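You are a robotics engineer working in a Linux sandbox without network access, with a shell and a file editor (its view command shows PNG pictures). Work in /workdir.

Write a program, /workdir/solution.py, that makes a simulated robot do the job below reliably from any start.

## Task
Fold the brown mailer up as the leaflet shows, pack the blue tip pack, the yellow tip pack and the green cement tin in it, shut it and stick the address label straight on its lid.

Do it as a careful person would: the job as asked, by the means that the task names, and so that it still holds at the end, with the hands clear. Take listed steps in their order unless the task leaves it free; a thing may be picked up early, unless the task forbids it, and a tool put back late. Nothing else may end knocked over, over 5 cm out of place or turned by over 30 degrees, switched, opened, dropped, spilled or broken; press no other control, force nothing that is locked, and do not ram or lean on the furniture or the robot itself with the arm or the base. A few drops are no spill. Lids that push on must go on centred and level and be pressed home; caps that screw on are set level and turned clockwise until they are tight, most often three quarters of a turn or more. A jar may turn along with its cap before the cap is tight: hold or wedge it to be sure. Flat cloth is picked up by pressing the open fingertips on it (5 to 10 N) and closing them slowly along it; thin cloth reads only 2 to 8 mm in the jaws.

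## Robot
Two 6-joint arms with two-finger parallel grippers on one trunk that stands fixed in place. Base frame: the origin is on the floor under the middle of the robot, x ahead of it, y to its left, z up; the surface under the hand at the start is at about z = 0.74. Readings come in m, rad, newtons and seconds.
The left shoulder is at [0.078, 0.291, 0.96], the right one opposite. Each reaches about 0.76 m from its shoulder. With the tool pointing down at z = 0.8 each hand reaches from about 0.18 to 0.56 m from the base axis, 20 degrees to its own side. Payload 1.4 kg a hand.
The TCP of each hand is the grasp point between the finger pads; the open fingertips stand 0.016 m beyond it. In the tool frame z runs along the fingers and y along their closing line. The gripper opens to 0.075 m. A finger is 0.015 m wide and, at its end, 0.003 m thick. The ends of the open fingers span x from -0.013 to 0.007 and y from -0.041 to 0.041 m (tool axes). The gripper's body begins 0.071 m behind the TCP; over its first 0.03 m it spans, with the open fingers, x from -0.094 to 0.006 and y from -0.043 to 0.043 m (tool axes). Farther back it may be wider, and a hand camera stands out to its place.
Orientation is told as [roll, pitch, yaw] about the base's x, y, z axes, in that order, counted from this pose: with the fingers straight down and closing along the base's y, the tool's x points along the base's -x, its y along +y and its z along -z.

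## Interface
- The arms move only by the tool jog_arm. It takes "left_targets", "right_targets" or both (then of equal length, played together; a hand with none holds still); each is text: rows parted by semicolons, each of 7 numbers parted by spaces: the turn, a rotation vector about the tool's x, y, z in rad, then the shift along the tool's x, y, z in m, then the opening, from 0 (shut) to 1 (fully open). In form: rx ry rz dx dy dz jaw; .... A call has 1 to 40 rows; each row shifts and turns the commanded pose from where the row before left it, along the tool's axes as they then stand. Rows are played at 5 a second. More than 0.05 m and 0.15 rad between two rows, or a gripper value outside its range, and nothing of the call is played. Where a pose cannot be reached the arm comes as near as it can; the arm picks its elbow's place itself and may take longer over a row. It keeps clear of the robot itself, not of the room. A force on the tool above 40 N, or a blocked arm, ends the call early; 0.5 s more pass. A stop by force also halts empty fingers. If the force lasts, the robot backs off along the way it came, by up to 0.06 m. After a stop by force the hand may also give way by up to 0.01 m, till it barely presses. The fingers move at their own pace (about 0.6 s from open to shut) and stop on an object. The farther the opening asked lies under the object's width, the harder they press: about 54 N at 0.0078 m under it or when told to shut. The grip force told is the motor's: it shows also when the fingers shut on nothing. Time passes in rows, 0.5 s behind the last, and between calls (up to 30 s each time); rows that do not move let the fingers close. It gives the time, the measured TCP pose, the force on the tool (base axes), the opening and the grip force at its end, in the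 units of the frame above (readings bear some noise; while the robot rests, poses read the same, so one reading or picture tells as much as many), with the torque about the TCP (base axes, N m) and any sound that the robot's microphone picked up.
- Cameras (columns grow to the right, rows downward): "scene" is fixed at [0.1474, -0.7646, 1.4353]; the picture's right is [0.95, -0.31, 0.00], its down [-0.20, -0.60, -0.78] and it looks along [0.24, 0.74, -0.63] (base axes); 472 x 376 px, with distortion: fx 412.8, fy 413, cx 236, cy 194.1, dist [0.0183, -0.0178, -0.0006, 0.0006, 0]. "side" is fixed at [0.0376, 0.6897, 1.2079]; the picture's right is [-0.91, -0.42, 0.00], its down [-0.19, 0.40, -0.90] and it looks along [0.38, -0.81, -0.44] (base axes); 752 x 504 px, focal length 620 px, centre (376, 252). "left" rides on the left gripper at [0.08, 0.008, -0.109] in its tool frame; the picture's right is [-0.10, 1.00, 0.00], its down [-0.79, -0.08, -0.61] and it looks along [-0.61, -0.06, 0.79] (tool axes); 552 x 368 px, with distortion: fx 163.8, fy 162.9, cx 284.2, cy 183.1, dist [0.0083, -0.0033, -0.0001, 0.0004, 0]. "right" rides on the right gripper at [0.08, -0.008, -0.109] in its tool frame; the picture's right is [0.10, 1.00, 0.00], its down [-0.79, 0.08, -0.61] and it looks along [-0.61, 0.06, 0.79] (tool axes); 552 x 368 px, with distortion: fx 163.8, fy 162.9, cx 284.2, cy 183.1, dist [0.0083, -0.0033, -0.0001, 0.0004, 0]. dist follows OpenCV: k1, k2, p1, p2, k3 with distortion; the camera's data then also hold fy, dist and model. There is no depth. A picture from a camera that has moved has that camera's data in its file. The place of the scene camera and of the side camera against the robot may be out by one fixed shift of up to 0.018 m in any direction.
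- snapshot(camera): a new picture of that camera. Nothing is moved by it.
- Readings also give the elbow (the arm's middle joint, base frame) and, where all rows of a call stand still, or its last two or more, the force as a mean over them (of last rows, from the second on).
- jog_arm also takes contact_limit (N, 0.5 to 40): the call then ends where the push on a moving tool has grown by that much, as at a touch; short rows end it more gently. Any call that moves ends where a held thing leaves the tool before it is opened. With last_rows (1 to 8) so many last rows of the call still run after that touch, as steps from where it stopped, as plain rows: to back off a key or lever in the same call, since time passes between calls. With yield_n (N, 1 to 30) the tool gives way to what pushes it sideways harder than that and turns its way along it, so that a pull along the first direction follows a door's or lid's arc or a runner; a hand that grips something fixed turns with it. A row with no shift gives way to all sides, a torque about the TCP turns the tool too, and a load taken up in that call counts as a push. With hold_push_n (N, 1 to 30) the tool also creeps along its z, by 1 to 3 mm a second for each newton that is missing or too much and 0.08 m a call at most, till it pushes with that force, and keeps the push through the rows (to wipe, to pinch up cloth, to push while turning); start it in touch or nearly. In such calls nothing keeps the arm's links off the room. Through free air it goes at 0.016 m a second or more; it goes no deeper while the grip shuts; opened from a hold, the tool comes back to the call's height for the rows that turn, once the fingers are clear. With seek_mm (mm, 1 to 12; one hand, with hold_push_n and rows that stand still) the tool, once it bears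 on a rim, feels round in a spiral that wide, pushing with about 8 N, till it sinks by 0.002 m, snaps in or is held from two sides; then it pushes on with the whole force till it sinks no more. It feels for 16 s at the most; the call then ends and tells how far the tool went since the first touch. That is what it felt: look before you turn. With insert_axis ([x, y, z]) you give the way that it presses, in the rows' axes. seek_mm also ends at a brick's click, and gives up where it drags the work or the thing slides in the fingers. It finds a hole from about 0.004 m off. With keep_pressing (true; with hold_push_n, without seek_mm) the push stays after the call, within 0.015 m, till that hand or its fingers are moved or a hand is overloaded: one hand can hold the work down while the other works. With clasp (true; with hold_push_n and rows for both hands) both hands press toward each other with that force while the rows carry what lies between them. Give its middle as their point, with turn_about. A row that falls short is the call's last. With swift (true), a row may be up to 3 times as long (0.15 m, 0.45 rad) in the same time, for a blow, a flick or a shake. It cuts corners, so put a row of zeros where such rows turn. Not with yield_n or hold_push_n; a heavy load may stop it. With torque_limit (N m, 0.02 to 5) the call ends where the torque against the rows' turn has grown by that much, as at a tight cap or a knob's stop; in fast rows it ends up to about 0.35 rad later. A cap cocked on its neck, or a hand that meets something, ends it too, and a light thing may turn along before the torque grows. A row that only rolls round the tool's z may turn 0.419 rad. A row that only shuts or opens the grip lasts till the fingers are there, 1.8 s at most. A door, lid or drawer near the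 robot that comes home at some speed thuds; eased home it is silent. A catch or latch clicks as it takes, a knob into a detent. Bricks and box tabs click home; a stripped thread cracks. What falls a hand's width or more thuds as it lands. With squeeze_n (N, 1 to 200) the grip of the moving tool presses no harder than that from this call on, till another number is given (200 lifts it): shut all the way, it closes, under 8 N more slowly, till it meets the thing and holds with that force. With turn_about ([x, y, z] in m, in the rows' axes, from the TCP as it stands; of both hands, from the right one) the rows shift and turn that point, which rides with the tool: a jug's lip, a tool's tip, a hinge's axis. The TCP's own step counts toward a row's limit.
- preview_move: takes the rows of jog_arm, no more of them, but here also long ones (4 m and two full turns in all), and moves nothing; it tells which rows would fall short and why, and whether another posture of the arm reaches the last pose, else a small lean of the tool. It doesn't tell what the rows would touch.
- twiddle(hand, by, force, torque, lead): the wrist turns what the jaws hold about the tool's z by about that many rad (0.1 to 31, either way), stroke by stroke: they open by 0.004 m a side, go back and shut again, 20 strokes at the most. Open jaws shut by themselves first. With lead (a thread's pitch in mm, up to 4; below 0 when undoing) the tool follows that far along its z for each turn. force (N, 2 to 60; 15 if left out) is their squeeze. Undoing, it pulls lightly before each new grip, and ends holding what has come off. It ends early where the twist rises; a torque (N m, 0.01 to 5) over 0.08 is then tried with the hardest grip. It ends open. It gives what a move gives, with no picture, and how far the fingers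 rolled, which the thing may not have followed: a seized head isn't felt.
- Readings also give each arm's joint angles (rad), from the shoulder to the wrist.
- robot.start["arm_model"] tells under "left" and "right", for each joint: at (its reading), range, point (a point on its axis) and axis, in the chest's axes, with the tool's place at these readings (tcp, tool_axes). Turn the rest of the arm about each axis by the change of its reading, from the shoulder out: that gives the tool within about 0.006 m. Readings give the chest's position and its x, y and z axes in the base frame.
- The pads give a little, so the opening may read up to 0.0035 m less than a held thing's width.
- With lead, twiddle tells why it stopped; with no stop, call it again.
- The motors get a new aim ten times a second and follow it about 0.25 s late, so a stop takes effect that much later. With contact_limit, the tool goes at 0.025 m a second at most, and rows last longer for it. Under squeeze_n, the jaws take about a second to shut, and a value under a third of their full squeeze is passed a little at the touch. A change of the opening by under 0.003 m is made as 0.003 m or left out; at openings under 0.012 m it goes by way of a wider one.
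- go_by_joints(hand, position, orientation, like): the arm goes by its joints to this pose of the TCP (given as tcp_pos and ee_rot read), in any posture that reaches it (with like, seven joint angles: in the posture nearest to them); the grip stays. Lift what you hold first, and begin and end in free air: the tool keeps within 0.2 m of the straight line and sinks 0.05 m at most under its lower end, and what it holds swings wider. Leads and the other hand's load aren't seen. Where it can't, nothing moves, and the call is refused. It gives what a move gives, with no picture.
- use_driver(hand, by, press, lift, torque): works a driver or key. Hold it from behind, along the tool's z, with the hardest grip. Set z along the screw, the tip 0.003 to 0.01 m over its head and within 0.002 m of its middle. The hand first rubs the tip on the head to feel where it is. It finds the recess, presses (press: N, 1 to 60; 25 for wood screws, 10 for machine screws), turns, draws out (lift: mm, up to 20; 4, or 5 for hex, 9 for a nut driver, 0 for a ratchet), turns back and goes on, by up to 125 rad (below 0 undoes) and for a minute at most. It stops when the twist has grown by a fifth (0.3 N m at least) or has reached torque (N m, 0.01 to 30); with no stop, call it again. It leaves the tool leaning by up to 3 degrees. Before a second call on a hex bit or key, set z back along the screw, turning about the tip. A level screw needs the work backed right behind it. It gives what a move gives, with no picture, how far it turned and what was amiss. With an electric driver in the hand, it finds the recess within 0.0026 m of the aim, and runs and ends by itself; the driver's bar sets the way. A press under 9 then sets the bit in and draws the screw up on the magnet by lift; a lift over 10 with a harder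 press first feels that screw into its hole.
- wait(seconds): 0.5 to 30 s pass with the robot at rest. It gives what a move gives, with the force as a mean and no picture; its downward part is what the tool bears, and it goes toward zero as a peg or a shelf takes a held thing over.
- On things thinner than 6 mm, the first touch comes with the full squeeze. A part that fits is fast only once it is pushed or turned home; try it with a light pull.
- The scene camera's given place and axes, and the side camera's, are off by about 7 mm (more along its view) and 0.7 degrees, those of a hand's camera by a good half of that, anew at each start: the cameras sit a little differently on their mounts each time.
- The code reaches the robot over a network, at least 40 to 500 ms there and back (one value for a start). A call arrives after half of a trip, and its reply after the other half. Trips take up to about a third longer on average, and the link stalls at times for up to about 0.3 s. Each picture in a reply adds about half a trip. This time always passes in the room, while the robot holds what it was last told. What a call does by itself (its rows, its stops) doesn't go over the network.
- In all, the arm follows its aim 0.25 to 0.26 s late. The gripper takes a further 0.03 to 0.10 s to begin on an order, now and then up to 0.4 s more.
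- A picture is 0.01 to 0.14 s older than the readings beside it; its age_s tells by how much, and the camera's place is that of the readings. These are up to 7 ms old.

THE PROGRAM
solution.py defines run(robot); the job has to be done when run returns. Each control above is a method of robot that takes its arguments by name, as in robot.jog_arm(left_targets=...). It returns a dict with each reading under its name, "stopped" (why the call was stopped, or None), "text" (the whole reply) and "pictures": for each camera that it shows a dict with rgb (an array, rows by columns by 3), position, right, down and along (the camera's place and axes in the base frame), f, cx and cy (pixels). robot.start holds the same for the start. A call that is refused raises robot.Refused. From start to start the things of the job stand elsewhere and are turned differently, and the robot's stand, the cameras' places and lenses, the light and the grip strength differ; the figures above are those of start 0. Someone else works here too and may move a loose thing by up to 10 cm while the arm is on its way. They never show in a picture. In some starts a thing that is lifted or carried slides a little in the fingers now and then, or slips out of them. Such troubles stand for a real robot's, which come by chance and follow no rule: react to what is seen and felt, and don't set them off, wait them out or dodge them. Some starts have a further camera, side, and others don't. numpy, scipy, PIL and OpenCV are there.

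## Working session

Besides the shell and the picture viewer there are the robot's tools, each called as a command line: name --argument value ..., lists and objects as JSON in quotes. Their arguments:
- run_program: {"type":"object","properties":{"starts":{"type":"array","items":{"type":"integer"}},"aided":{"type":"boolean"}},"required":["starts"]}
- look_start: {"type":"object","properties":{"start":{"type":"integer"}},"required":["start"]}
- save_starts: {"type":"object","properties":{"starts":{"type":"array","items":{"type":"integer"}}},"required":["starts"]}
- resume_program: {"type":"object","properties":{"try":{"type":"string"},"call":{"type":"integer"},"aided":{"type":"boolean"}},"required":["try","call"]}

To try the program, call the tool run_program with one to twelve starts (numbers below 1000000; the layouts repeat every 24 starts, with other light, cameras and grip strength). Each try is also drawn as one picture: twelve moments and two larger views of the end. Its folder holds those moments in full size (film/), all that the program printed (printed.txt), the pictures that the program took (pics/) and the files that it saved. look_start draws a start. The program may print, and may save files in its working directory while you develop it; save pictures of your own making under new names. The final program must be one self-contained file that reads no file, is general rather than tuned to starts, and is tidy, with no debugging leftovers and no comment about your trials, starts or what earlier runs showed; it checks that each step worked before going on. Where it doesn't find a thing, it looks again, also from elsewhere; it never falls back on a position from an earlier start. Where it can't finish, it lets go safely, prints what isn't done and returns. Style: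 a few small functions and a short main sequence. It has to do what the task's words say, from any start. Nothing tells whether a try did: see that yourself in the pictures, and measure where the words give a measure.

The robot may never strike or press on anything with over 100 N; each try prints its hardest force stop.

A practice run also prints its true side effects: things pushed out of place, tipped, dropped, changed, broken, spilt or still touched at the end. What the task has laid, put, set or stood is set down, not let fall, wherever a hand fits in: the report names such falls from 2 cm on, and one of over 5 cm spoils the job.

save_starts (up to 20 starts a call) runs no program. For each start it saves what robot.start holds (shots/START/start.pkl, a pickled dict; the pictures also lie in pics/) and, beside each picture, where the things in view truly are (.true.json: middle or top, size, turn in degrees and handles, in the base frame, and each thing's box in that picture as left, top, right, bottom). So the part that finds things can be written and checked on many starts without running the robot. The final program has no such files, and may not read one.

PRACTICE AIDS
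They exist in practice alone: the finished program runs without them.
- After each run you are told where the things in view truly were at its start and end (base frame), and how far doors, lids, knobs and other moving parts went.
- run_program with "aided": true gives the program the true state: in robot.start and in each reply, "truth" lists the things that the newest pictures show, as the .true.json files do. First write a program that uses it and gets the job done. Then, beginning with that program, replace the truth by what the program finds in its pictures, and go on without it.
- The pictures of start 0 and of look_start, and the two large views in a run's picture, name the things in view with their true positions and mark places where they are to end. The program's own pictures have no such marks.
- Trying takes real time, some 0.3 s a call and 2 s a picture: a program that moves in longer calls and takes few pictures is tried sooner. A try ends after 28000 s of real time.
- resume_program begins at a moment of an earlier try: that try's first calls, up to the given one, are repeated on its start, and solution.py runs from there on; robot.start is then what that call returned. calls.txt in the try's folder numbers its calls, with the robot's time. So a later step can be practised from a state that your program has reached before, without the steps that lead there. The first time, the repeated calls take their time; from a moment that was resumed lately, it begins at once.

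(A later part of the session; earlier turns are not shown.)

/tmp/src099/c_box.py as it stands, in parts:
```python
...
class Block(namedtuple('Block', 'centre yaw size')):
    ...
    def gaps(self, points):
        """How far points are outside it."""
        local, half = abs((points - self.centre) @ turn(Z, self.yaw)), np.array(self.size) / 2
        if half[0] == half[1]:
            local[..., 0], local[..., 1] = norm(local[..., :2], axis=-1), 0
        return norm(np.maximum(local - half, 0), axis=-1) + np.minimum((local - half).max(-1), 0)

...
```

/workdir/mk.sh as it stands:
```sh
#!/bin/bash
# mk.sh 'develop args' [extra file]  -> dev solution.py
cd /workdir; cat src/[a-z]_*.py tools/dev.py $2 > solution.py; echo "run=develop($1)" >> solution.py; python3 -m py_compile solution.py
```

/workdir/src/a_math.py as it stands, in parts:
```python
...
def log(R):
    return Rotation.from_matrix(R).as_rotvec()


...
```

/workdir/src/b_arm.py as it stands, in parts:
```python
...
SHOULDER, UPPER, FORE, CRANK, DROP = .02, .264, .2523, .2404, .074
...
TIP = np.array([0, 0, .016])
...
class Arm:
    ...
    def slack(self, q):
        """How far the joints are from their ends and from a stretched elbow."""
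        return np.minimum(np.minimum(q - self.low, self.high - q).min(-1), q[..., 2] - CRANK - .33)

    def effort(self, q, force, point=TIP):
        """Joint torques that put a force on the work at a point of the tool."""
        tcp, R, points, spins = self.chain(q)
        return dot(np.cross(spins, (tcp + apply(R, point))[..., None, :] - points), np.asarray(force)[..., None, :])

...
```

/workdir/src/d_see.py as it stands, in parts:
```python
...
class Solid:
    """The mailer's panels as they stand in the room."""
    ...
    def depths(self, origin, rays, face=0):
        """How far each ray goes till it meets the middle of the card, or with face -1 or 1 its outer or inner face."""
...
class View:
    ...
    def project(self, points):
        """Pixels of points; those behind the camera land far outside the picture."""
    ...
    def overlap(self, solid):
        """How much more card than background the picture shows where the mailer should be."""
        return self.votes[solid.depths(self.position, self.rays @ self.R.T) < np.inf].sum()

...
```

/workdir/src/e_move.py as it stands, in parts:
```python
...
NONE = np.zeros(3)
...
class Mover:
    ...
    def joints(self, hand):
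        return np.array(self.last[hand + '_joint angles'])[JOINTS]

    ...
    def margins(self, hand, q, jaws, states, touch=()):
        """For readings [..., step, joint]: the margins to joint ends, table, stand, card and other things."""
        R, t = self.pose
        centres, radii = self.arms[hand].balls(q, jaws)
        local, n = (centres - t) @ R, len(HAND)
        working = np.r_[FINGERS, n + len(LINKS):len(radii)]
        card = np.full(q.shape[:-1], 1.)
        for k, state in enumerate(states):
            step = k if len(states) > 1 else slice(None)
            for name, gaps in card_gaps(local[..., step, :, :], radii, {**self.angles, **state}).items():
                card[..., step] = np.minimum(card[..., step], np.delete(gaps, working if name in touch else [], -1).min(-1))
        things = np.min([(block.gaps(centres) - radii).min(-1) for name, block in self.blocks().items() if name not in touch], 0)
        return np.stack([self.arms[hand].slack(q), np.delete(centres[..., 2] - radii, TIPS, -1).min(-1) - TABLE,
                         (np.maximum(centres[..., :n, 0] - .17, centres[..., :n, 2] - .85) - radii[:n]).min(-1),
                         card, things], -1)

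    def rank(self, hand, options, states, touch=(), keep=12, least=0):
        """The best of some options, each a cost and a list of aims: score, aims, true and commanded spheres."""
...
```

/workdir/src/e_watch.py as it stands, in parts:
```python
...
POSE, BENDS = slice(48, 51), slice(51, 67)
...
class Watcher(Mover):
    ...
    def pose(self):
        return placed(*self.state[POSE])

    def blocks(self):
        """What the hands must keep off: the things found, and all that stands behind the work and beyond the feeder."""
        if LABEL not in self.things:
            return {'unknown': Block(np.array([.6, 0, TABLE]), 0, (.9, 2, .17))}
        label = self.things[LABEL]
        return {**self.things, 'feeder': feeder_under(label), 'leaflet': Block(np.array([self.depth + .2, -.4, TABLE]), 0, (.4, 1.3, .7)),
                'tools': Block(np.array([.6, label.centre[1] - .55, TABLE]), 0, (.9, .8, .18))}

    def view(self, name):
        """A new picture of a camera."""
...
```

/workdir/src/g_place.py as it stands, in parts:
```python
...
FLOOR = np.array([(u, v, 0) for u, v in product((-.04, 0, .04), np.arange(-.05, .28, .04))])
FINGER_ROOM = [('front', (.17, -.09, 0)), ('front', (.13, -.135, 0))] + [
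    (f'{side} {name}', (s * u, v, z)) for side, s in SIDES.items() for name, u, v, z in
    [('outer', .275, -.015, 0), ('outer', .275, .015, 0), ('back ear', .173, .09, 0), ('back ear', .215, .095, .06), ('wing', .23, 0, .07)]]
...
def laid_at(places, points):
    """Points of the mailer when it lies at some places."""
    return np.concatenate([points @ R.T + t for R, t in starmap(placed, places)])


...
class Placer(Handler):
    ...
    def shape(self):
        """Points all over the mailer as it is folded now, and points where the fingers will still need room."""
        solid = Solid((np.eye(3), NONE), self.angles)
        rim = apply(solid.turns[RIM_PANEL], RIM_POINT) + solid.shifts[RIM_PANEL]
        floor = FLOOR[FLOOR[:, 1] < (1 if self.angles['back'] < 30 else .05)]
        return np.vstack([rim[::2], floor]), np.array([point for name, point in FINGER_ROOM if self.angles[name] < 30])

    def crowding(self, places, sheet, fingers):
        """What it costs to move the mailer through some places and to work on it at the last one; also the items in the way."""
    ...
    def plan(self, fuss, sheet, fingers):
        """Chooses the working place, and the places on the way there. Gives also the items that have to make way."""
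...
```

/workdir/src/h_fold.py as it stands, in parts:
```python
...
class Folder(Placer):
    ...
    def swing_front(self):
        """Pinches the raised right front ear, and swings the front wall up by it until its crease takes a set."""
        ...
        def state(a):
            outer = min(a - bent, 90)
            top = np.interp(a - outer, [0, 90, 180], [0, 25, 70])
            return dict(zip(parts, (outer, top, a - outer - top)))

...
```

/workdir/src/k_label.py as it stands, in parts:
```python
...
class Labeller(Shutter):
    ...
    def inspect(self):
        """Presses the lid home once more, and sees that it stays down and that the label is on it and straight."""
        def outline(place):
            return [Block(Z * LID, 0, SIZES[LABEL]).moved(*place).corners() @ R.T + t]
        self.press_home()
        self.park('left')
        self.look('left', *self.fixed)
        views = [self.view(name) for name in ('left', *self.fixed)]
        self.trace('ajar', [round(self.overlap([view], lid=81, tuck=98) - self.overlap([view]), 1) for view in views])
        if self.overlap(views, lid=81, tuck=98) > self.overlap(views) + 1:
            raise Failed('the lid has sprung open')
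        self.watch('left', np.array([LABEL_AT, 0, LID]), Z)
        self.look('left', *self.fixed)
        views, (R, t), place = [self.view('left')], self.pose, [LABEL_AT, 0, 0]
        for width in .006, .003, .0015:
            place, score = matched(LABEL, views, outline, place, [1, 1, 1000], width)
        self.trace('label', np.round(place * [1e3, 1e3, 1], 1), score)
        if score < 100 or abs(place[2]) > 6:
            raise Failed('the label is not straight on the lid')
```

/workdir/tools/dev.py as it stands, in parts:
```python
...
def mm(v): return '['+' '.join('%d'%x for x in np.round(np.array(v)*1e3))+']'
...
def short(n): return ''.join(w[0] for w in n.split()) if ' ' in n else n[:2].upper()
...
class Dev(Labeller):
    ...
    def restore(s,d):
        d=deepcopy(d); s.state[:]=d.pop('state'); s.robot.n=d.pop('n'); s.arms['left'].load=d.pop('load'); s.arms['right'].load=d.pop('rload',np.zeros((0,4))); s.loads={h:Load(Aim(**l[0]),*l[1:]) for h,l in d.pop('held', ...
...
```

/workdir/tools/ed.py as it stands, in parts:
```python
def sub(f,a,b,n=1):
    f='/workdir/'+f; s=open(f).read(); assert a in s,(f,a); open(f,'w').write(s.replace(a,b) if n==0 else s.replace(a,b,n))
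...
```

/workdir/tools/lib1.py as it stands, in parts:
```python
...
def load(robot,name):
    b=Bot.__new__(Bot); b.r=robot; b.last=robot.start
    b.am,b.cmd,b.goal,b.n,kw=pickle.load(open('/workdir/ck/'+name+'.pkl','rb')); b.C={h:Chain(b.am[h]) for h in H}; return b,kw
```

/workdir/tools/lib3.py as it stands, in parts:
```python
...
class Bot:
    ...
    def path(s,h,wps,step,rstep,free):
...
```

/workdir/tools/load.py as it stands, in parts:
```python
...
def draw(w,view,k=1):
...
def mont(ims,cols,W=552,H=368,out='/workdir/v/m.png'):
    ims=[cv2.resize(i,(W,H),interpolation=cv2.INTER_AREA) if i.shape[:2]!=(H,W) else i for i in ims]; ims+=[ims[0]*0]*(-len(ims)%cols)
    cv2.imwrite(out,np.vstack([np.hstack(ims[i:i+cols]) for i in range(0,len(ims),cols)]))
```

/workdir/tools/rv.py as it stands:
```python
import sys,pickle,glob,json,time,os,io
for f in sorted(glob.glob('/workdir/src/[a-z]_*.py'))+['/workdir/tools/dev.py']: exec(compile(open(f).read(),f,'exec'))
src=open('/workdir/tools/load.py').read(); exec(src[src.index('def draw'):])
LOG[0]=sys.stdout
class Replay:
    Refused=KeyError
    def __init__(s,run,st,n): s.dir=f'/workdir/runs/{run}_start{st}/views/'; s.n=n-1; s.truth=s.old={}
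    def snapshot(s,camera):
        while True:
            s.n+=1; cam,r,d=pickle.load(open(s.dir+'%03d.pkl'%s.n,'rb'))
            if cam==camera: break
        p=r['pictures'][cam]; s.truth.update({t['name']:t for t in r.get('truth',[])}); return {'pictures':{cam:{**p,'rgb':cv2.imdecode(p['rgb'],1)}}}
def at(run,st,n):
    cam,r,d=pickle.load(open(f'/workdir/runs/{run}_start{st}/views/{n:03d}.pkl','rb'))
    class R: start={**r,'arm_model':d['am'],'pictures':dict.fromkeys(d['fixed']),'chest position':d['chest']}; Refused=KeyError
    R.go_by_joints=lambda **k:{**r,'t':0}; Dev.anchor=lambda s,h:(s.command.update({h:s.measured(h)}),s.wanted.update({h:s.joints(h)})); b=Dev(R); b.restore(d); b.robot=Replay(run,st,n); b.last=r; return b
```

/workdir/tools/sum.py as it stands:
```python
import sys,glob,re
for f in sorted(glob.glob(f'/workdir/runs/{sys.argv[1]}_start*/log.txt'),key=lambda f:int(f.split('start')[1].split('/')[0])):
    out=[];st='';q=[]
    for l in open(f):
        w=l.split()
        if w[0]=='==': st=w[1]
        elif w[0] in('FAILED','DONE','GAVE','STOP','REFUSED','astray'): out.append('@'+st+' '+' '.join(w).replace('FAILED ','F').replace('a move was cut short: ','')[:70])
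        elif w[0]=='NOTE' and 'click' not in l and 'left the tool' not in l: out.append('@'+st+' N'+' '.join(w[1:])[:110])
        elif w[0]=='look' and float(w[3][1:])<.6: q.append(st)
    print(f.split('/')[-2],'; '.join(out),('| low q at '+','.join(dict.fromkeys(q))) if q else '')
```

```bash
cd /workdir && cat > /tmp/a.py <<'E'
exec(open('/workdir/tools/rv.py').read())
b=at('162',183,79); b.attempt=0
class Stop(Exception): pass
def team(hand,options,states,touch,spots,brace=NONE):
    for o in b.rank(hand,options,states,touch,keep=5):
        c,r=o.true; g=b.blocks()['feeder'].gaps(c)-r; k=np.unravel_index(g.argmin(),g.shape)
        print(o.index,'%.2f %.2f'%(o.grade,o.cost),o.margins[0].round(2),mm(o.margins[1:]),k[0],k[1],mm((c[k]-b.pose[1])@b.pose[0]),r[k[1]])
    raise Stop
b.team=team
for y in -.016,0,.015,.03,.05:
  for yaw in -80,-90:
    b.state[POSE]=.398,y,yaw; print(y,yaw, 'crowd %.3f'%b.crowding([b.state[POSE]],*b.shape())[0],b.crowding([b.state[POSE]],*b.shape())[1])
    try: b.swing_front()
    except Stop: pass
E
python3 /tmp/a.py | awk '/crowd/{n=0} n++<3'; for f in runs/162_start*/log.txt runs/157_start*/log.txt; do echo $f $(awk '/^== /{s=$2} /^  pair/{split($0,a,/[][]/); split(a[2],m," "); if (m[4]<8) printf "@%s:%s/%s ",s,$4,m[4]}' $f); done
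```

```text
-0.016 -80 crowd 0.321 []
1 -0.43 0.15 0.01 [21 67 40 -10] 0 36 [225 -83 72] 0.018
18 -0.71 0.16 0.14 [28 42 42 -15] 0 32 [208 -95 65] 0.015
-0.016 -90 crowd 1.815 ['yellow tip pack']
22 -0.24 0.32 0.2 [32 9 44 -6] 0 33 [195 -72 80] 0.015
7 -0.28 0.39 0.08 [31 29 41 -7] 0 33 [193 -62 74] 0.015
0 -80 crowd 0.458 ['blue tip pack']
1 -0.12 0.15 0.03 [21 67 40 -4] 0 36 [225 -83 72] 0.018
20 -0.34 0.24 0.07 [30 39 42 -8] 0 32 [201 -95 71] 0.015
0 -90 crowd 1.543 ['blue tip pack', 'yellow tip pack']
22 0.46 0.32 0.2 [32 9 44 8] 0 33 [195 -72 80] 0.015
7 0.47 0.39 0.08 [31 29 41 8] 0 33 [193 -62 74] 0.015
0.015 -80 crowd 0.600 ['blue tip pack', 'yellow tip pack']
38 0.51 0.40 0.32 [31 13 42 8] 0 36 [198 -116 93] 0.018
23 0.56 0.47 0.18 [32 36 42 10] 0 32 [193 -95 76] 0.015
0.015 -90 crowd 0.917 ['blue tip pack', 'yellow tip pack']
22 0.97 0.32 0.2 [32 9 44 22] 0 37 [201 -65 101] 0.018
23 0.97 0.47 0.37 [32 9 42 22] 0 37 [201 -65 101] 0.018
0.03 -80 crowd 0.600 ['blue tip pack', 'yellow tip pack']
38 1.09 0.40 0.31 [31 13 42 20] 0 36 [198 -116 93] 0.018
39 1.09 0.55 0.49 [31 13 39 20] 0 36 [198 -116 93] 0.018
0.03 -90 crowd 0.697 ['blue tip pack', 'yellow tip pack']
20 0.96 0.24 0.32 [30 9 42 22] 0 37 [212 -65 95] 0.018
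5 1.02 0.31 0.18 [30 29 39 24] 0 37 [208 -51 87] 0.018
0.05 -80 crowd 0.600 ['blue tip pack', 'yellow tip pack']
36 1.10 0.32 0.41 [30 16 41 26] 0 36 [208 -116 87] 0.018
18 0.94 0.16 0.17 [28 42 42 18] 0 36 [218 -97 82] 0.018
0.05 -90 crowd 0.613 ['blue tip pack', 'yellow tip pack']
0 1.10 0.00 0.27 [13 29 39 25] 0 37 [225 -51 72] 0.018
1 1.10 0.15 0.44 [21 29 40 25] 0 37 [225 -51 72] 0.018
runs/162_start180/log.txt
runs/162_start181/log.txt
runs/162_start182/log.txt @8:0.79/7
runs/162_start183/log.txt @4:0.10/-11 @4:0.10/-11
runs/162_start184/log.txt
runs/162_start185/log.txt
runs/162_start186/log.txt
runs/162_start187/log.txt
runs/162_start188/log.txt
runs/162_start189/log.txt
runs/162_start190/log.txt
runs/162_start191/log.txt
runs/157_start146/log.txt
runs/157_start150/log.txt
runs/157_start151/log.txt
runs/157_start152/log.txt @3:0.18/5
runs/157_start153/log.txt
runs/157_start154/log.txt @8:0.60/-1
runs/157_start156/log.txt
runs/157_start157/log.txt
runs/157_start158/log.txt
runs/157_start159/log.txt @4:0.00/1
runs/157_start164/log.txt
runs/157_start166/log.txt
```

```bash
cd /workdir && cat > /tmp/a.py <<'E'
exec(open('/workdir/tools/rv.py').read())
from multiprocessing import Pool
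ds={}
for d in sorted(glob.glob('/workdir/runs/1[3-6]*_start*')):
    if os.path.exists(d+'/ck2.pkl') and os.path.exists(d+'/views/040.pkl'): ds[int(d.split('start')[1])%24]=d
def one(k):
    d=ds[k]; run,st=d.split('/')[-1].split('_start'); b=at(run,st,int(sorted(os.listdir(d+'/views'))[3][:3])); b.restore(pickle.load(open(d+'/ck2.pkl','rb'))); b.stuck=set(); out=[]
    for extra in [],[('front',(.235,-.09,.06))]:
        FINGER_ROOM.extend(extra); path,_,blk=b.plan(2.5,*b.shape()); out.append((np.round(path,3).tolist(),[short(n) for n in blk], mm([b.blocks()['feeder'].gaps(laid_at(path[-1:],np.array([[.235,-.09,.06]]))).min()])))
    FINGER_ROOM.pop()
    return k,run,out[0],'SAME' if out[0]==out[1] else out[1]
with Pool(6) as p:
    for r in p.map(one,sorted(ds)): print(*r)
E
OMP_NUM_THREADS=1 python3 /tmp/a.py
```

```text
0 152 ([[0.367, -0.048, -62.115], [0.395, -0.01, -90.0]], ['btp', 'ytp'], '[80]') SAME
1 152 ([[0.395, -0.08, -90.0]], ['btp'], '[116]') SAME
2 157 ([[0.395, -0.02, -90.0]], ['btp', 'gct'], '[171]') SAME
3 152 ([[0.405, -0.1, -90.0]], [], '[128]') SAME
4 152 ([[0.395, 0.01, -90.0]], [], '[88]') SAME
5 152 ([[0.372, -0.058, -112.1], [0.395, -0.02, -90.0]], ['ytp'], '[65]') SAME
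6 157 ([[0.435, -0.01, -90.0]], [], '[191]') SAME
7 157 ([[0.445, -0.01, -90.0]], [], '[232]') SAME
8 157 ([[0.419, -0.081, -100.291], [0.405, -0.01, -90.0]], ['btp'], '[171]') SAME
9 157 ([[0.443, -0.159, -86.35], [0.445, -0.12, -90.0]], [], '[198]') SAME
10 157 ([[0.395, -0.02, -90.0]], [], '[220]') SAME
11 140 ([[0.405, -0.04, -90.0]], [], '[195]') SAME
12 157 ([[0.395, -0.07, -80.0]], [], '[183]') SAME
13 157 ([[0.362, -0.033, -73.479], [0.395, -0.02, -90.0]], [], '[227]') SAME
14 157 ([[0.363, 0.033, -77.667], [0.395, 0.03, -90.0]], [], '[257]') SAME
15 157 ([[0.395, 0.01, -80.0]], [], '[4]') ([[0.395, 0.06, -90.0]], ['btp', 'ytp'], '[49]')
16 140 ([[0.395, 0.11, -90.0]], ['ytp'], '[104]') SAME
17 140 ([[0.435, -0.0, -90.0]], [], '[173]') SAME
18 152 ([[0.425, 0.06, -85.0]], ['ytp'], '[108]') SAME
19 152 ([[0.395, -0.04, -90.0]], [], '[196]') SAME
20 157 ([[0.395, -0.0, -90.0]], [], '[210]') SAME
21 152 ([[0.395, -0.05, -90.0]], [], '[49]') SAME
22 157 ([[0.395, -0.01, -90.0]], ['ytp', 'gct'], '[156]') SAME
23 152 ([[0.435, -0.03, -90.0]], [], '[171]') SAME
```

```bash
cd /workdir && cat > /tmp/a.py <<'E'
exec(open('/workdir/tools/rv.py').read())
import re
ims=[]
for st in 184,185:
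    L=open(f'/workdir/runs/162_start{st}/log.txt').read(); n=int(re.findall(r'look (\d+) ls[^\n]*\n  ajar',L)[0])
    b=at('162',st,n+1); v=b.view('left'); s0=Solid(b.pose,b.angles); s1=Solid(b.pose,{**b.angles,'lid':81,'tuck':98})
    a0,a1=(s.depths(v.position,v.rays@v.R.T)<np.inf for s in (s0,s1))
    im=draw(b,v,3); px=v.project(v.position+v.rays@v.R.T)
    for p,w,x0,x1 in zip(px,v.votes,a0,a1):
        if x0!=x1: cv2.circle(im,tuple((p*3).astype(int)),4,(0,0,255) if w*(int(x1)-int(x0))>0 else (255,0,255),-1 if x1 else 1)
    c=(v.project(b.pose[1]+Z*.05)*3).astype(int); ims.append(cv2.getRectSubPix(im,(750,500),tuple(map(float,c)))); print(st,n,v.votes[a1&~a0],v.votes[a0&~a1])
mont(ims,2,750,500)
E
python3 /tmp/a.py
```

```text
184 646 [1.   0.23] []
185 603 [-1.   -1.   -1.   -0.82 -1.   -1.   -1.  ] []
```

View /workdir/v/m.png

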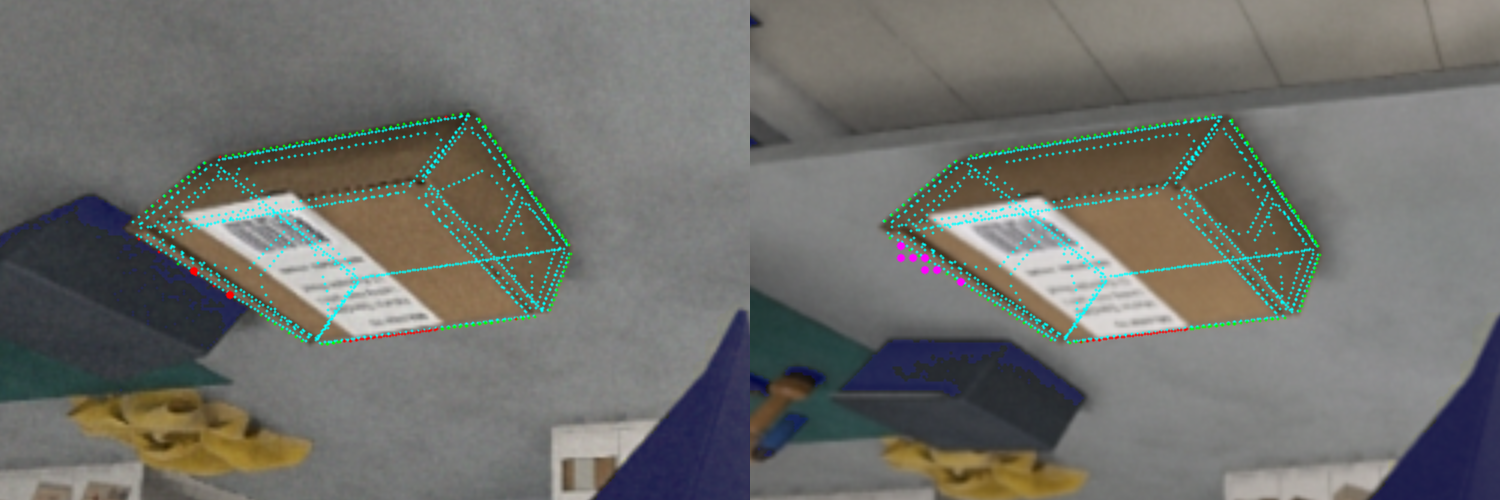

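```bash
cd /workdir && mkdir -p bak/162 && cp src/*.py bak/162/ && cat > /tmp/e.py <<'E'
from ed import sub
sub('src/k_label.py',"self.overlap(views) + 1:","self.overlap(views) + 3:")
sub('src/g_place.py',"FINGER_ROOM = [('front', (.17, -.09, 0)), ('front', (.13, -.135, 0))] + [","FINGER_ROOM = [('front', (.17, -.09, 0)), ('front', (.13, -.135, 0)), ('front', (.235, -.09, .06))] + [")
sub('src/b_arm.py','''    def effort(self, q, force, point=TIP):''','''    def leeway(self, q):
        """The slack, or less if wrist and elbow are truly much nearer to their ends than they read."""
        true = self.joints(*self.true(q)[:2])
        return np.minimum(self.slack(q), np.minimum(self.high[3] + .1 - true[..., 3], true[..., 2] - CRANK))

    def effort(self, q, force, point=TIP):''')
sub('src/e_move.py',"return np.stack([self.arms[hand].slack(q), np.delete","return np.stack([self.arms[hand].leeway(q), np.delete")
E
cat tools/ed.py; PYTHONPATH=tools python3 /tmp/e.py; for f in src/*.py; do diff bak/162/$(basename $f) $f; done; ./mk.sh "source='162',stage=7,stop=13,tries=2,peek=1,fine=(12,13),noside=1"
```

```text
def sub(f,a,b,n=1):
    f='/workdir/'+f; s=open(f).read(); assert a in s,(f,a); open(f,'w').write(s.replace(a,b) if n==0 else s.replace(a,b,n))
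def between(f,a,b,new):
    f='/workdir/'+f; s=open(f).read(); i=s.index(a); j=s.index(b,i) if b else len(s); open(f,'w').write(s[:i]+new+s[j:])
86a87,91
>     def leeway(self, q):
>         """The slack, or less if wrist and elbow are truly much nearer to their ends than they read."""
>         true = self.joints(*self.true(q)[:2])
>         return np.minimum(self.slack(q), np.minimum(self.high[3] + .1 - true[..., 3], true[..., 2] - CRANK))
> 
229c229
<         return np.stack([self.arms[hand].slack(q), np.delete(centres[..., 2] - radii, TIPS, -1).min(-1) - TABLE,
---
>         return np.stack([self.arms[hand].leeway(q), np.delete(centres[..., 2] - radii, TIPS, -1).min(-1) - TABLE,
7c7
< FINGER_ROOM = [('front', (.17, -.09, 0)), ('front', (.13, -.135, 0))] + [
---
> FINGER_ROOM = [('front', (.17, -.09, 0)), ('front', (.13, -.135, 0)), ('front', (.235, -.09, .06))] + [
147c147
<         if self.overlap(views, lid=81, tuck=98) > self.overlap(views) + 1:
---
>         if self.overlap(views, lid=81, tuck=98) > self.overlap(views) + 3:
```

```bash
cd /workdir && ls && ls runs | tail -8 && tail -5 solution.py && cat mk.sh final.sh
```

```text
__pycache__
bak
ck
dry.sh
exp
final.sh
mk.sh
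pics
runs
shots
solution.py
src
src_old
st.sh
start0
tools
v
162_start188
162_start189
162_start190
162_start191
163_start180
164_start180
165_start180
166_start180
            for c in bot.fixed: bot.view(c)
        except Done: say('STOP',bot.robot.n)
        except Failed as e: print('FAILED at stage',bot.stage,e); say('GAVE UP')
    return run
run=develop(source='162',stage=7,stop=13,tries=2,peek=1,fine=(12,13),noside=1)
#!/bin/bash
# mk.sh 'develop args' [extra file]  -> dev solution.py
cd /workdir; cat src/[a-z]_*.py tools/dev.py $2 > solution.py; echo "run=develop($1)" >> solution.py; python3 -m py_compile solution.py
#!/bin/bash
# final-form solution.py: sources without the trace lines
cd /workdir; cat src/[a-z]_*.py | grep -v '^ *self\.trace(' > solution.py; python3 -m py_compile solution.py && grep -c '' solution.py; grep -n 'trace' solution.py; python3 -m pyflakes solution.py 2>/dev/null
```

resume_program --try "162_start180" --call 255 --aided true

```text
start 180: the program ran to its end; ended at 812 s after 219 calls; force stops 0; side effects: none; picture: runs/167_start180/film.png
truly, at the start (base frame, m): brown mailer middle [0.434, -0.084, 0.741], turned -81.0 degrees; blue tip pack middle [0.406, 0.233, 0.749], turned 107.0 degrees; brown mailer inside top [0.437, -0.083, 0.743], turned -81.0 degrees; yellow tip pack middle [0.589, 0.238, 0.749], turned 104.0 degrees; green cement tin middle [0.498, 0.234, 0.748], turned -135.0 degrees; address label middle [0.57, -0.384, 0.815], turned -115.0 degrees; brown mailer right front ear middle [0.362, -0.217, 0.741], turned to -0.0 degrees (shut 90.0, open 0.0); brown mailer front wall middle [0.342, -0.098, 0.741], turned to -0.0 degrees (shut 90.0, open 0.0); brown mailer right outer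 wall middle [0.455, -0.217, 0.741], turned to -0.0 degrees (shut 90.0, open 0.0); brown mailer right wall top middle [0.461, -0.257, 0.741], turned to 0.0 degrees (shut 90.0, open 0.0); brown mailer right inner wall middle [0.467, -0.295, 0.741], turned to 0.0 degrees (shut 90.0, open 0.0); brown mailer right back ear middle [0.543, -0.188, 0.741], turned to 0.0 degrees (shut 90.0, open 0.0); brown mailer back wall middle [0.526, -0.069, 0.741], turned to -0.0 degrees (shut 90.0, open 0.0); brown mailer left front ear middle [0.324, 0.02, 0.741], turned to -0.0 degrees (shut 90.0, open 0.0); brown mailer left outer wall middle [0.412, 0.049, 0.741], turned to -0.0 degrees (shut 90.0, open 0.0); brown mailer right lid wing middle [0.633, -0.168, 0.741], turned to 0.0 degrees (shut 90.0, open 0.0)
truly, at the end (base frame, m): brown mailer middle [0.41, -0.017, 0.741], turned -90.0 degrees; blue tip pack middle [0.406, 0.233, 0.749], turned 107.0 degrees; yellow tip pack middle [0.589, 0.238, 0.749], turned 104.0 degrees; green cement tin middle [0.498, 0.234, 0.748], turned -135.0 degrees; address label middle [0.57, -0.384, 0.815], turned -115.0 degrees; brown mailer right wall top middle [0.41, -0.112, 0.814], turned to 92.3 degrees (shut 90.0, open 0.0); brown mailer left wall top middle [0.41, 0.078, 0.814], turned to 92.1 degrees (shut 90.0, open 0.0); brown mailer right front ear middle [0.378, -0.112, 0.777], turned to 89.5 degrees (shut 90.0, open 0.0); brown mailer left front ear middle [0.378, 0.078, 0.777], turned to 89.5 degrees (shut 90.0, open 0.0); brown mailer right inner wall middle [0.41, -0.109, 0.778], turned to 87.2 degrees (shut 90.0, open 0.0); brown mailer right outer wall middle [0.41, -0.116, 0.778], turned to 89.6 degrees (shut 90.0, open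 0.0); brown mailer left outer wall middle [0.41, 0.081, 0.778], turned to 89.6 degrees (shut 90.0, open 0.0); brown mailer left inner wall middle [0.41, 0.074, 0.778], turned to 87.3 degrees (shut 90.0, open 0.0); brown mailer right back ear middle [0.442, -0.112, 0.777], turned to 89.5 degrees (shut 90.0, open 0.0); brown mailer left back ear middle [0.442, 0.078, 0.777], turned to 89.5 degrees (shut 90.0, open 0.0); brown mailer front wall middle [0.353, -0.017, 0.778], turned to 88.9 degrees (shut 90.0, open 0.0)
truly, parts that move: brown mailer right front ear turns from 90 (shut) to 0 (open) degrees: -0 at the start, -0 to 90.1 on the way, 89.5 at the end; brown mailer front wall turns from 90 (shut) to 0 (open) degrees: -0 at the start, -0 to 88.9 on the way, 88.9 at the end; brown mailer right outer wall turns from 90 (shut) to 0 (open) degrees: -0 at the start, -0 to 90.4 on the way, 89.6 at the end; brown mailer right wall top turns from 90 (shut) to 0 (open) degrees: 0 at the start, -2.9 to 94.8 on the way, 92.3 at the end; brown mailer right inner wall turns from 90 (shut) to 0 (open) degrees: 0 at the start, 0 to 138.2 on the way, 87.2 at the end; brown mailer right back ear turns from 90 (shut) to 0 (open) degrees: 0 at the start, 0 to 172 on the way, 89.5 at the end; brown mailer back wall turns from 90 (shut) to 0 (open) degrees: -0 at the start, -0.1 to 88.6 on the way, 88.6 at the end; brown mailer left front ear turns from 90 (shut) to 0 (open) degrees: -0 at the start, -0 to 90.1 on the way, 89.5 at the end
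Trying again, as the card is jammed.
```

```bash
cd /workdir && python3 tools/sum.py 167; grep -n "==\|jammed\|Trying" runs/167_start180/log.txt | head -40
```

```text
167_start180 @9 F321 the card is jammed; @13 astray 444 r [217 16 124] d[-3 5 0] F[3 -4 3] w0.0 | [413 -19 742] -90; @13 STOP 474 
1:== 8 stand_back_ear right call 255 t 448.1
15:== 9 start_side right call 293 t 515.9
28:  FAILED 321 the card is jammed
34:== 10 start_side left call 337 t 579.9
49:== 11 lay_out 8 call 372 t 645.9
55:== 12 close_first_side call 381 t 668.1
81:== 13 close_last_side call 440 t 765.7
```

View /workdir/runs/167_start180/film.png

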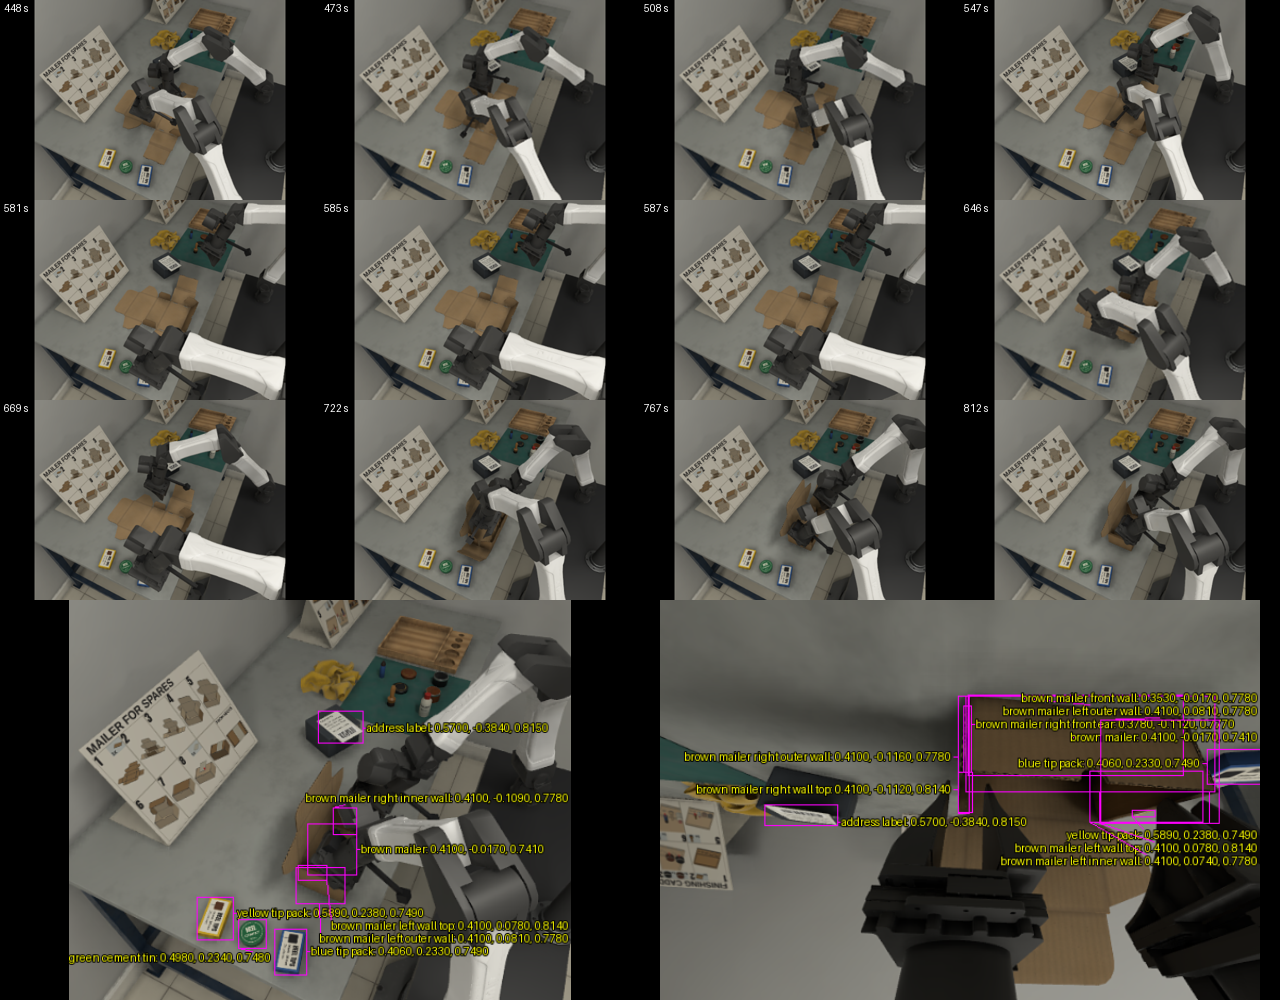

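```bash
cd /workdir && sed -n 15,48p runs/167_start180/log.txt | cut -c1-220; grep -n "jammed" src/*.py
```

```text
== 9 start_side right call 293 t 515.9
  pair 14 135 0.84 [26 104 53 22] 0.54 [24 172 17 155] [63]
  look 297 l q0.95 n93 [397 -90] -88.5 err[-1 -1] -0.3 rfe88(82)
  look 300 r q0.92 n122 [399 -90] -88.6 err[1 -2] -0.4 rfe88(82)
  floor 301 r [257 -24 -2] d[2 1 -2] F[0 0 -2] w45.0 
  seated 302 r [251 -23 -3] d[1 2 -1] F[-7 0 -9] w45.6 
  pried 303 r [218 -24 62] d[0 1 -1] F[-5 0 -3] w45.6 
  look 307 lrs q0.96 n362 [397 -90] -88.4 err[-1 -1] -0.2 rfe88(82) ri16(16)
  pair 18 222 0.51 [29 68 36 48] 0.55 [24 169 17 155] [45]
  look 309 r q0.89 n146 [399 -90] -88.4 err[1 -1] -0.2 rfe88(82)
  follow 88 r [181 2 65] d[6 2 -2] F[-2 -3 3] w30.3 
  pinch 316 r [173 6 70] d[2 2 -2] F[-1 -3 4] w2.1 
  follow 88 r [110 5 128] d[-8 1 -8] F[0 -8 10] w2.1 
  FAILED 321 the card is jammed
  look 328 lrs q0.93 n663 [397 -89] -88.3 err[0 -1] -0.1 rfe88(82) ro36(36) ri29(30)
  look 331 lrs q0.94 n667 [397 -89] -88.3 err[0 -1] -0.1 rfe87(82)
  found btp 0.55 [390 238] 107 err [1 0] -0.2
  found ytp 0.51 [575 241] 104 err [3 -2] -0.4
  found gct 0.42 [481 238] 0 err [0 -1] -44.9
== 10 start_side left call 337 t 579.9
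  pair 7 177 0.46 [26 115 55 24] 0.44 [26 164 11 111] [43]
  look 339 r q0.80 n61 [395 -89] -88.2 err[-2 -1] -0.1 rfe87(82)
  look 342 l q0.99 n148 [397 -91] -88.5 err[0 -2] -0.3 rfe87(82)
  floor 343 l [-257 0 1] d[-2 0 1] F[0 0 -3] w45.0 
  seated 344 l [-248 2 2] d[2 2 0] F[6 0 -10] w45.6 
  pried 345 l [-212 1 66] d[5 1 -1] F[4 0 -4] w45.3 
  look 349 lrs q0.93 n304 [398 -89] -88.4 err[1 0] -0.2 li19(19) rfe87(82)
  pair 21 175 0.18 [36 114 40 13] 1.04 [26 177 20 135] [34]
  look 352 r q0.86 n96 [396 -87] -88.4 err[-1 2] -0.2 rfe87(82)
  look 355 l q0.92 n183 [398 -89] -88.4 err[1 0] -0.2 rfe87(82)
  follow 88 l [-181 -2 67] d[-6 -2 0] F[2 0 -1] w30.0 
  pinch 362 l [-174 -1 70] d[-3 -1 1] F[0 0 0] w2.1 
  follow 88 l [-105 -2 128] d[-5 -2 -7] F[1 0 5] w2.1 
  look 372 lrs q0.98 n284 [398 -89] -88.2 err[1 0] -0.1 lo37(37) lt4(3) rfe86(82)
src/e_move.py:211:                raise Failed('the card is jammed')
```

```bash
cd /workdir && diff <(cat bak/158/final_solution.py) <(cat src/[a-z]_*.py | grep -v '^ *self\.trace(')
```

```text
137a138,142
>     def leeway(self, q):
>         """The slack, or less if wrist and elbow are truly much nearer to their ends than they read."""
>         true = self.joints(*self.true(q)[:2])
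>         return np.minimum(self.slack(q), np.minimum(self.high[3] + .1 - true[..., 3], true[..., 2] - CRANK))
> 
431,432c436,437
<         hidden = cv2.warpAffine(hidden, np.eye(2, 3) * step, self.grey.shape[::-1]) > .3
<         self.open = np.where(hidden | ((self.grey < 42) & (self.brown < .09)), np.nan, 1).astype(np.float32)
---
>         self.free = np.where(cv2.warpAffine(hidden, np.eye(2, 3) * step, self.grey.shape[::-1]) > .3, np.nan, 1).astype(np.float32)
>         self.open = np.where((self.grey < 42) & (self.brown < .09), np.nan, self.free).astype(np.float32)
483c488
<             return np.log(self.rgb[..., 2] + 10) * self.open
---
>             return np.log(np.maximum(self.rgb[..., 2], 40) + 10) * self.free
552a558,559
> LENS, FOCUS = np.array([.08, 0, -.109]), np.array([.01, 0, .1])
> OFF_STAND = np.array([.187, 0, .869])    # No command may put a hand's camera both behind and below this.
771c778
<         return np.stack([self.arms[hand].slack(q), np.delete(centres[..., 2] - radii, TIPS, -1).min(-1) - TABLE,
---
>         return np.stack([self.arms[hand].leeway(q), np.delete(centres[..., 2] - radii, TIPS, -1).min(-1) - TABLE,
784a792,793
>         tcp, R = arm.chain((q + effort / GAIN)[able])[:2]
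>         margins[:, 2] = np.minimum(margins[:, 2], (tcp + R @ LENS - OFF_STAND)[..., ::2].max(2).min(1) + .005)
1047d1055
< LENS, FOCUS = np.array([.08, 0, -.109]), np.array([.01, 0, .1])
1261c1269
< FINGER_ROOM = [('front', (.17, -.09, 0)), ('front', (.13, -.135, 0))] + [
---
> FINGER_ROOM = [('front', (.17, -.09, 0)), ('front', (.13, -.135, 0)), ('front', (.235, -.09, .06))] + [
1294,1295c1302,1303
<         for tilt, swing, share in product((5, 20, 35), (-30, -15, 0, 15, 30), (1, .5, 0)):
<             yield tilt / 300 + abs(swing) / 200 + (1 - share) * abs(spin) / 200, [
---
>         for tilt, swing, share in product((-10, 5, 20, 35), (-30, -15, 0, 15, 30), (1, .5, 0)):
>             yield abs(tilt) / 300 + abs(swing) / 200 + (1 - share) * abs(spin) / 200, [
1503c1511
< def sweeping(pad, angle, lean=25):
---
> def sweeping(pad, angle, lean=25, depth=.013):
1505c1513
<     aim = pad(angle, np.interp(angle, [15, 60, 120, 165], [lean, 20, 5, 3]), .013)
---
>     aim = pad(angle, np.interp(angle, [15, 60, 120, 165], [lean, 20, 5, 3]), depth)
1591c1599
<             return sweeping(pad, a).by(U * np.interp(a, [50, 85], [0, .014]))
---
>             return sweeping(pad, a, depth=np.interp(a, [55, 85], [.022, .015])).by(U * np.interp(a, [50, 85], [0, .014]))
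1681c1689,1690
<         ajar, ways, marks = 90 - self.angles[ear], list(product(range(-15, 31, 5), (0, 8, 16, 22))), np.linspace(start, angle, 8)
---
>         ajar = max((90 - self.angles[ear]) / 2, 81 - self.angles[ear])
>         ways, marks = list(product(range(-15, 31, 5), (0, 8, 16, 22))), np.linspace(start, angle, 8)
2170a2180,2181
>         for view in views:
>             view.free = view.open    # Here, what is dark is the hand and not the feeder.
2219c2230
<         if self.overlap(views, lid=81, tuck=98) > self.overlap(views) + 1:
---
>         if self.overlap(views, lid=81, tuck=98) > self.overlap(views) + 3:
```

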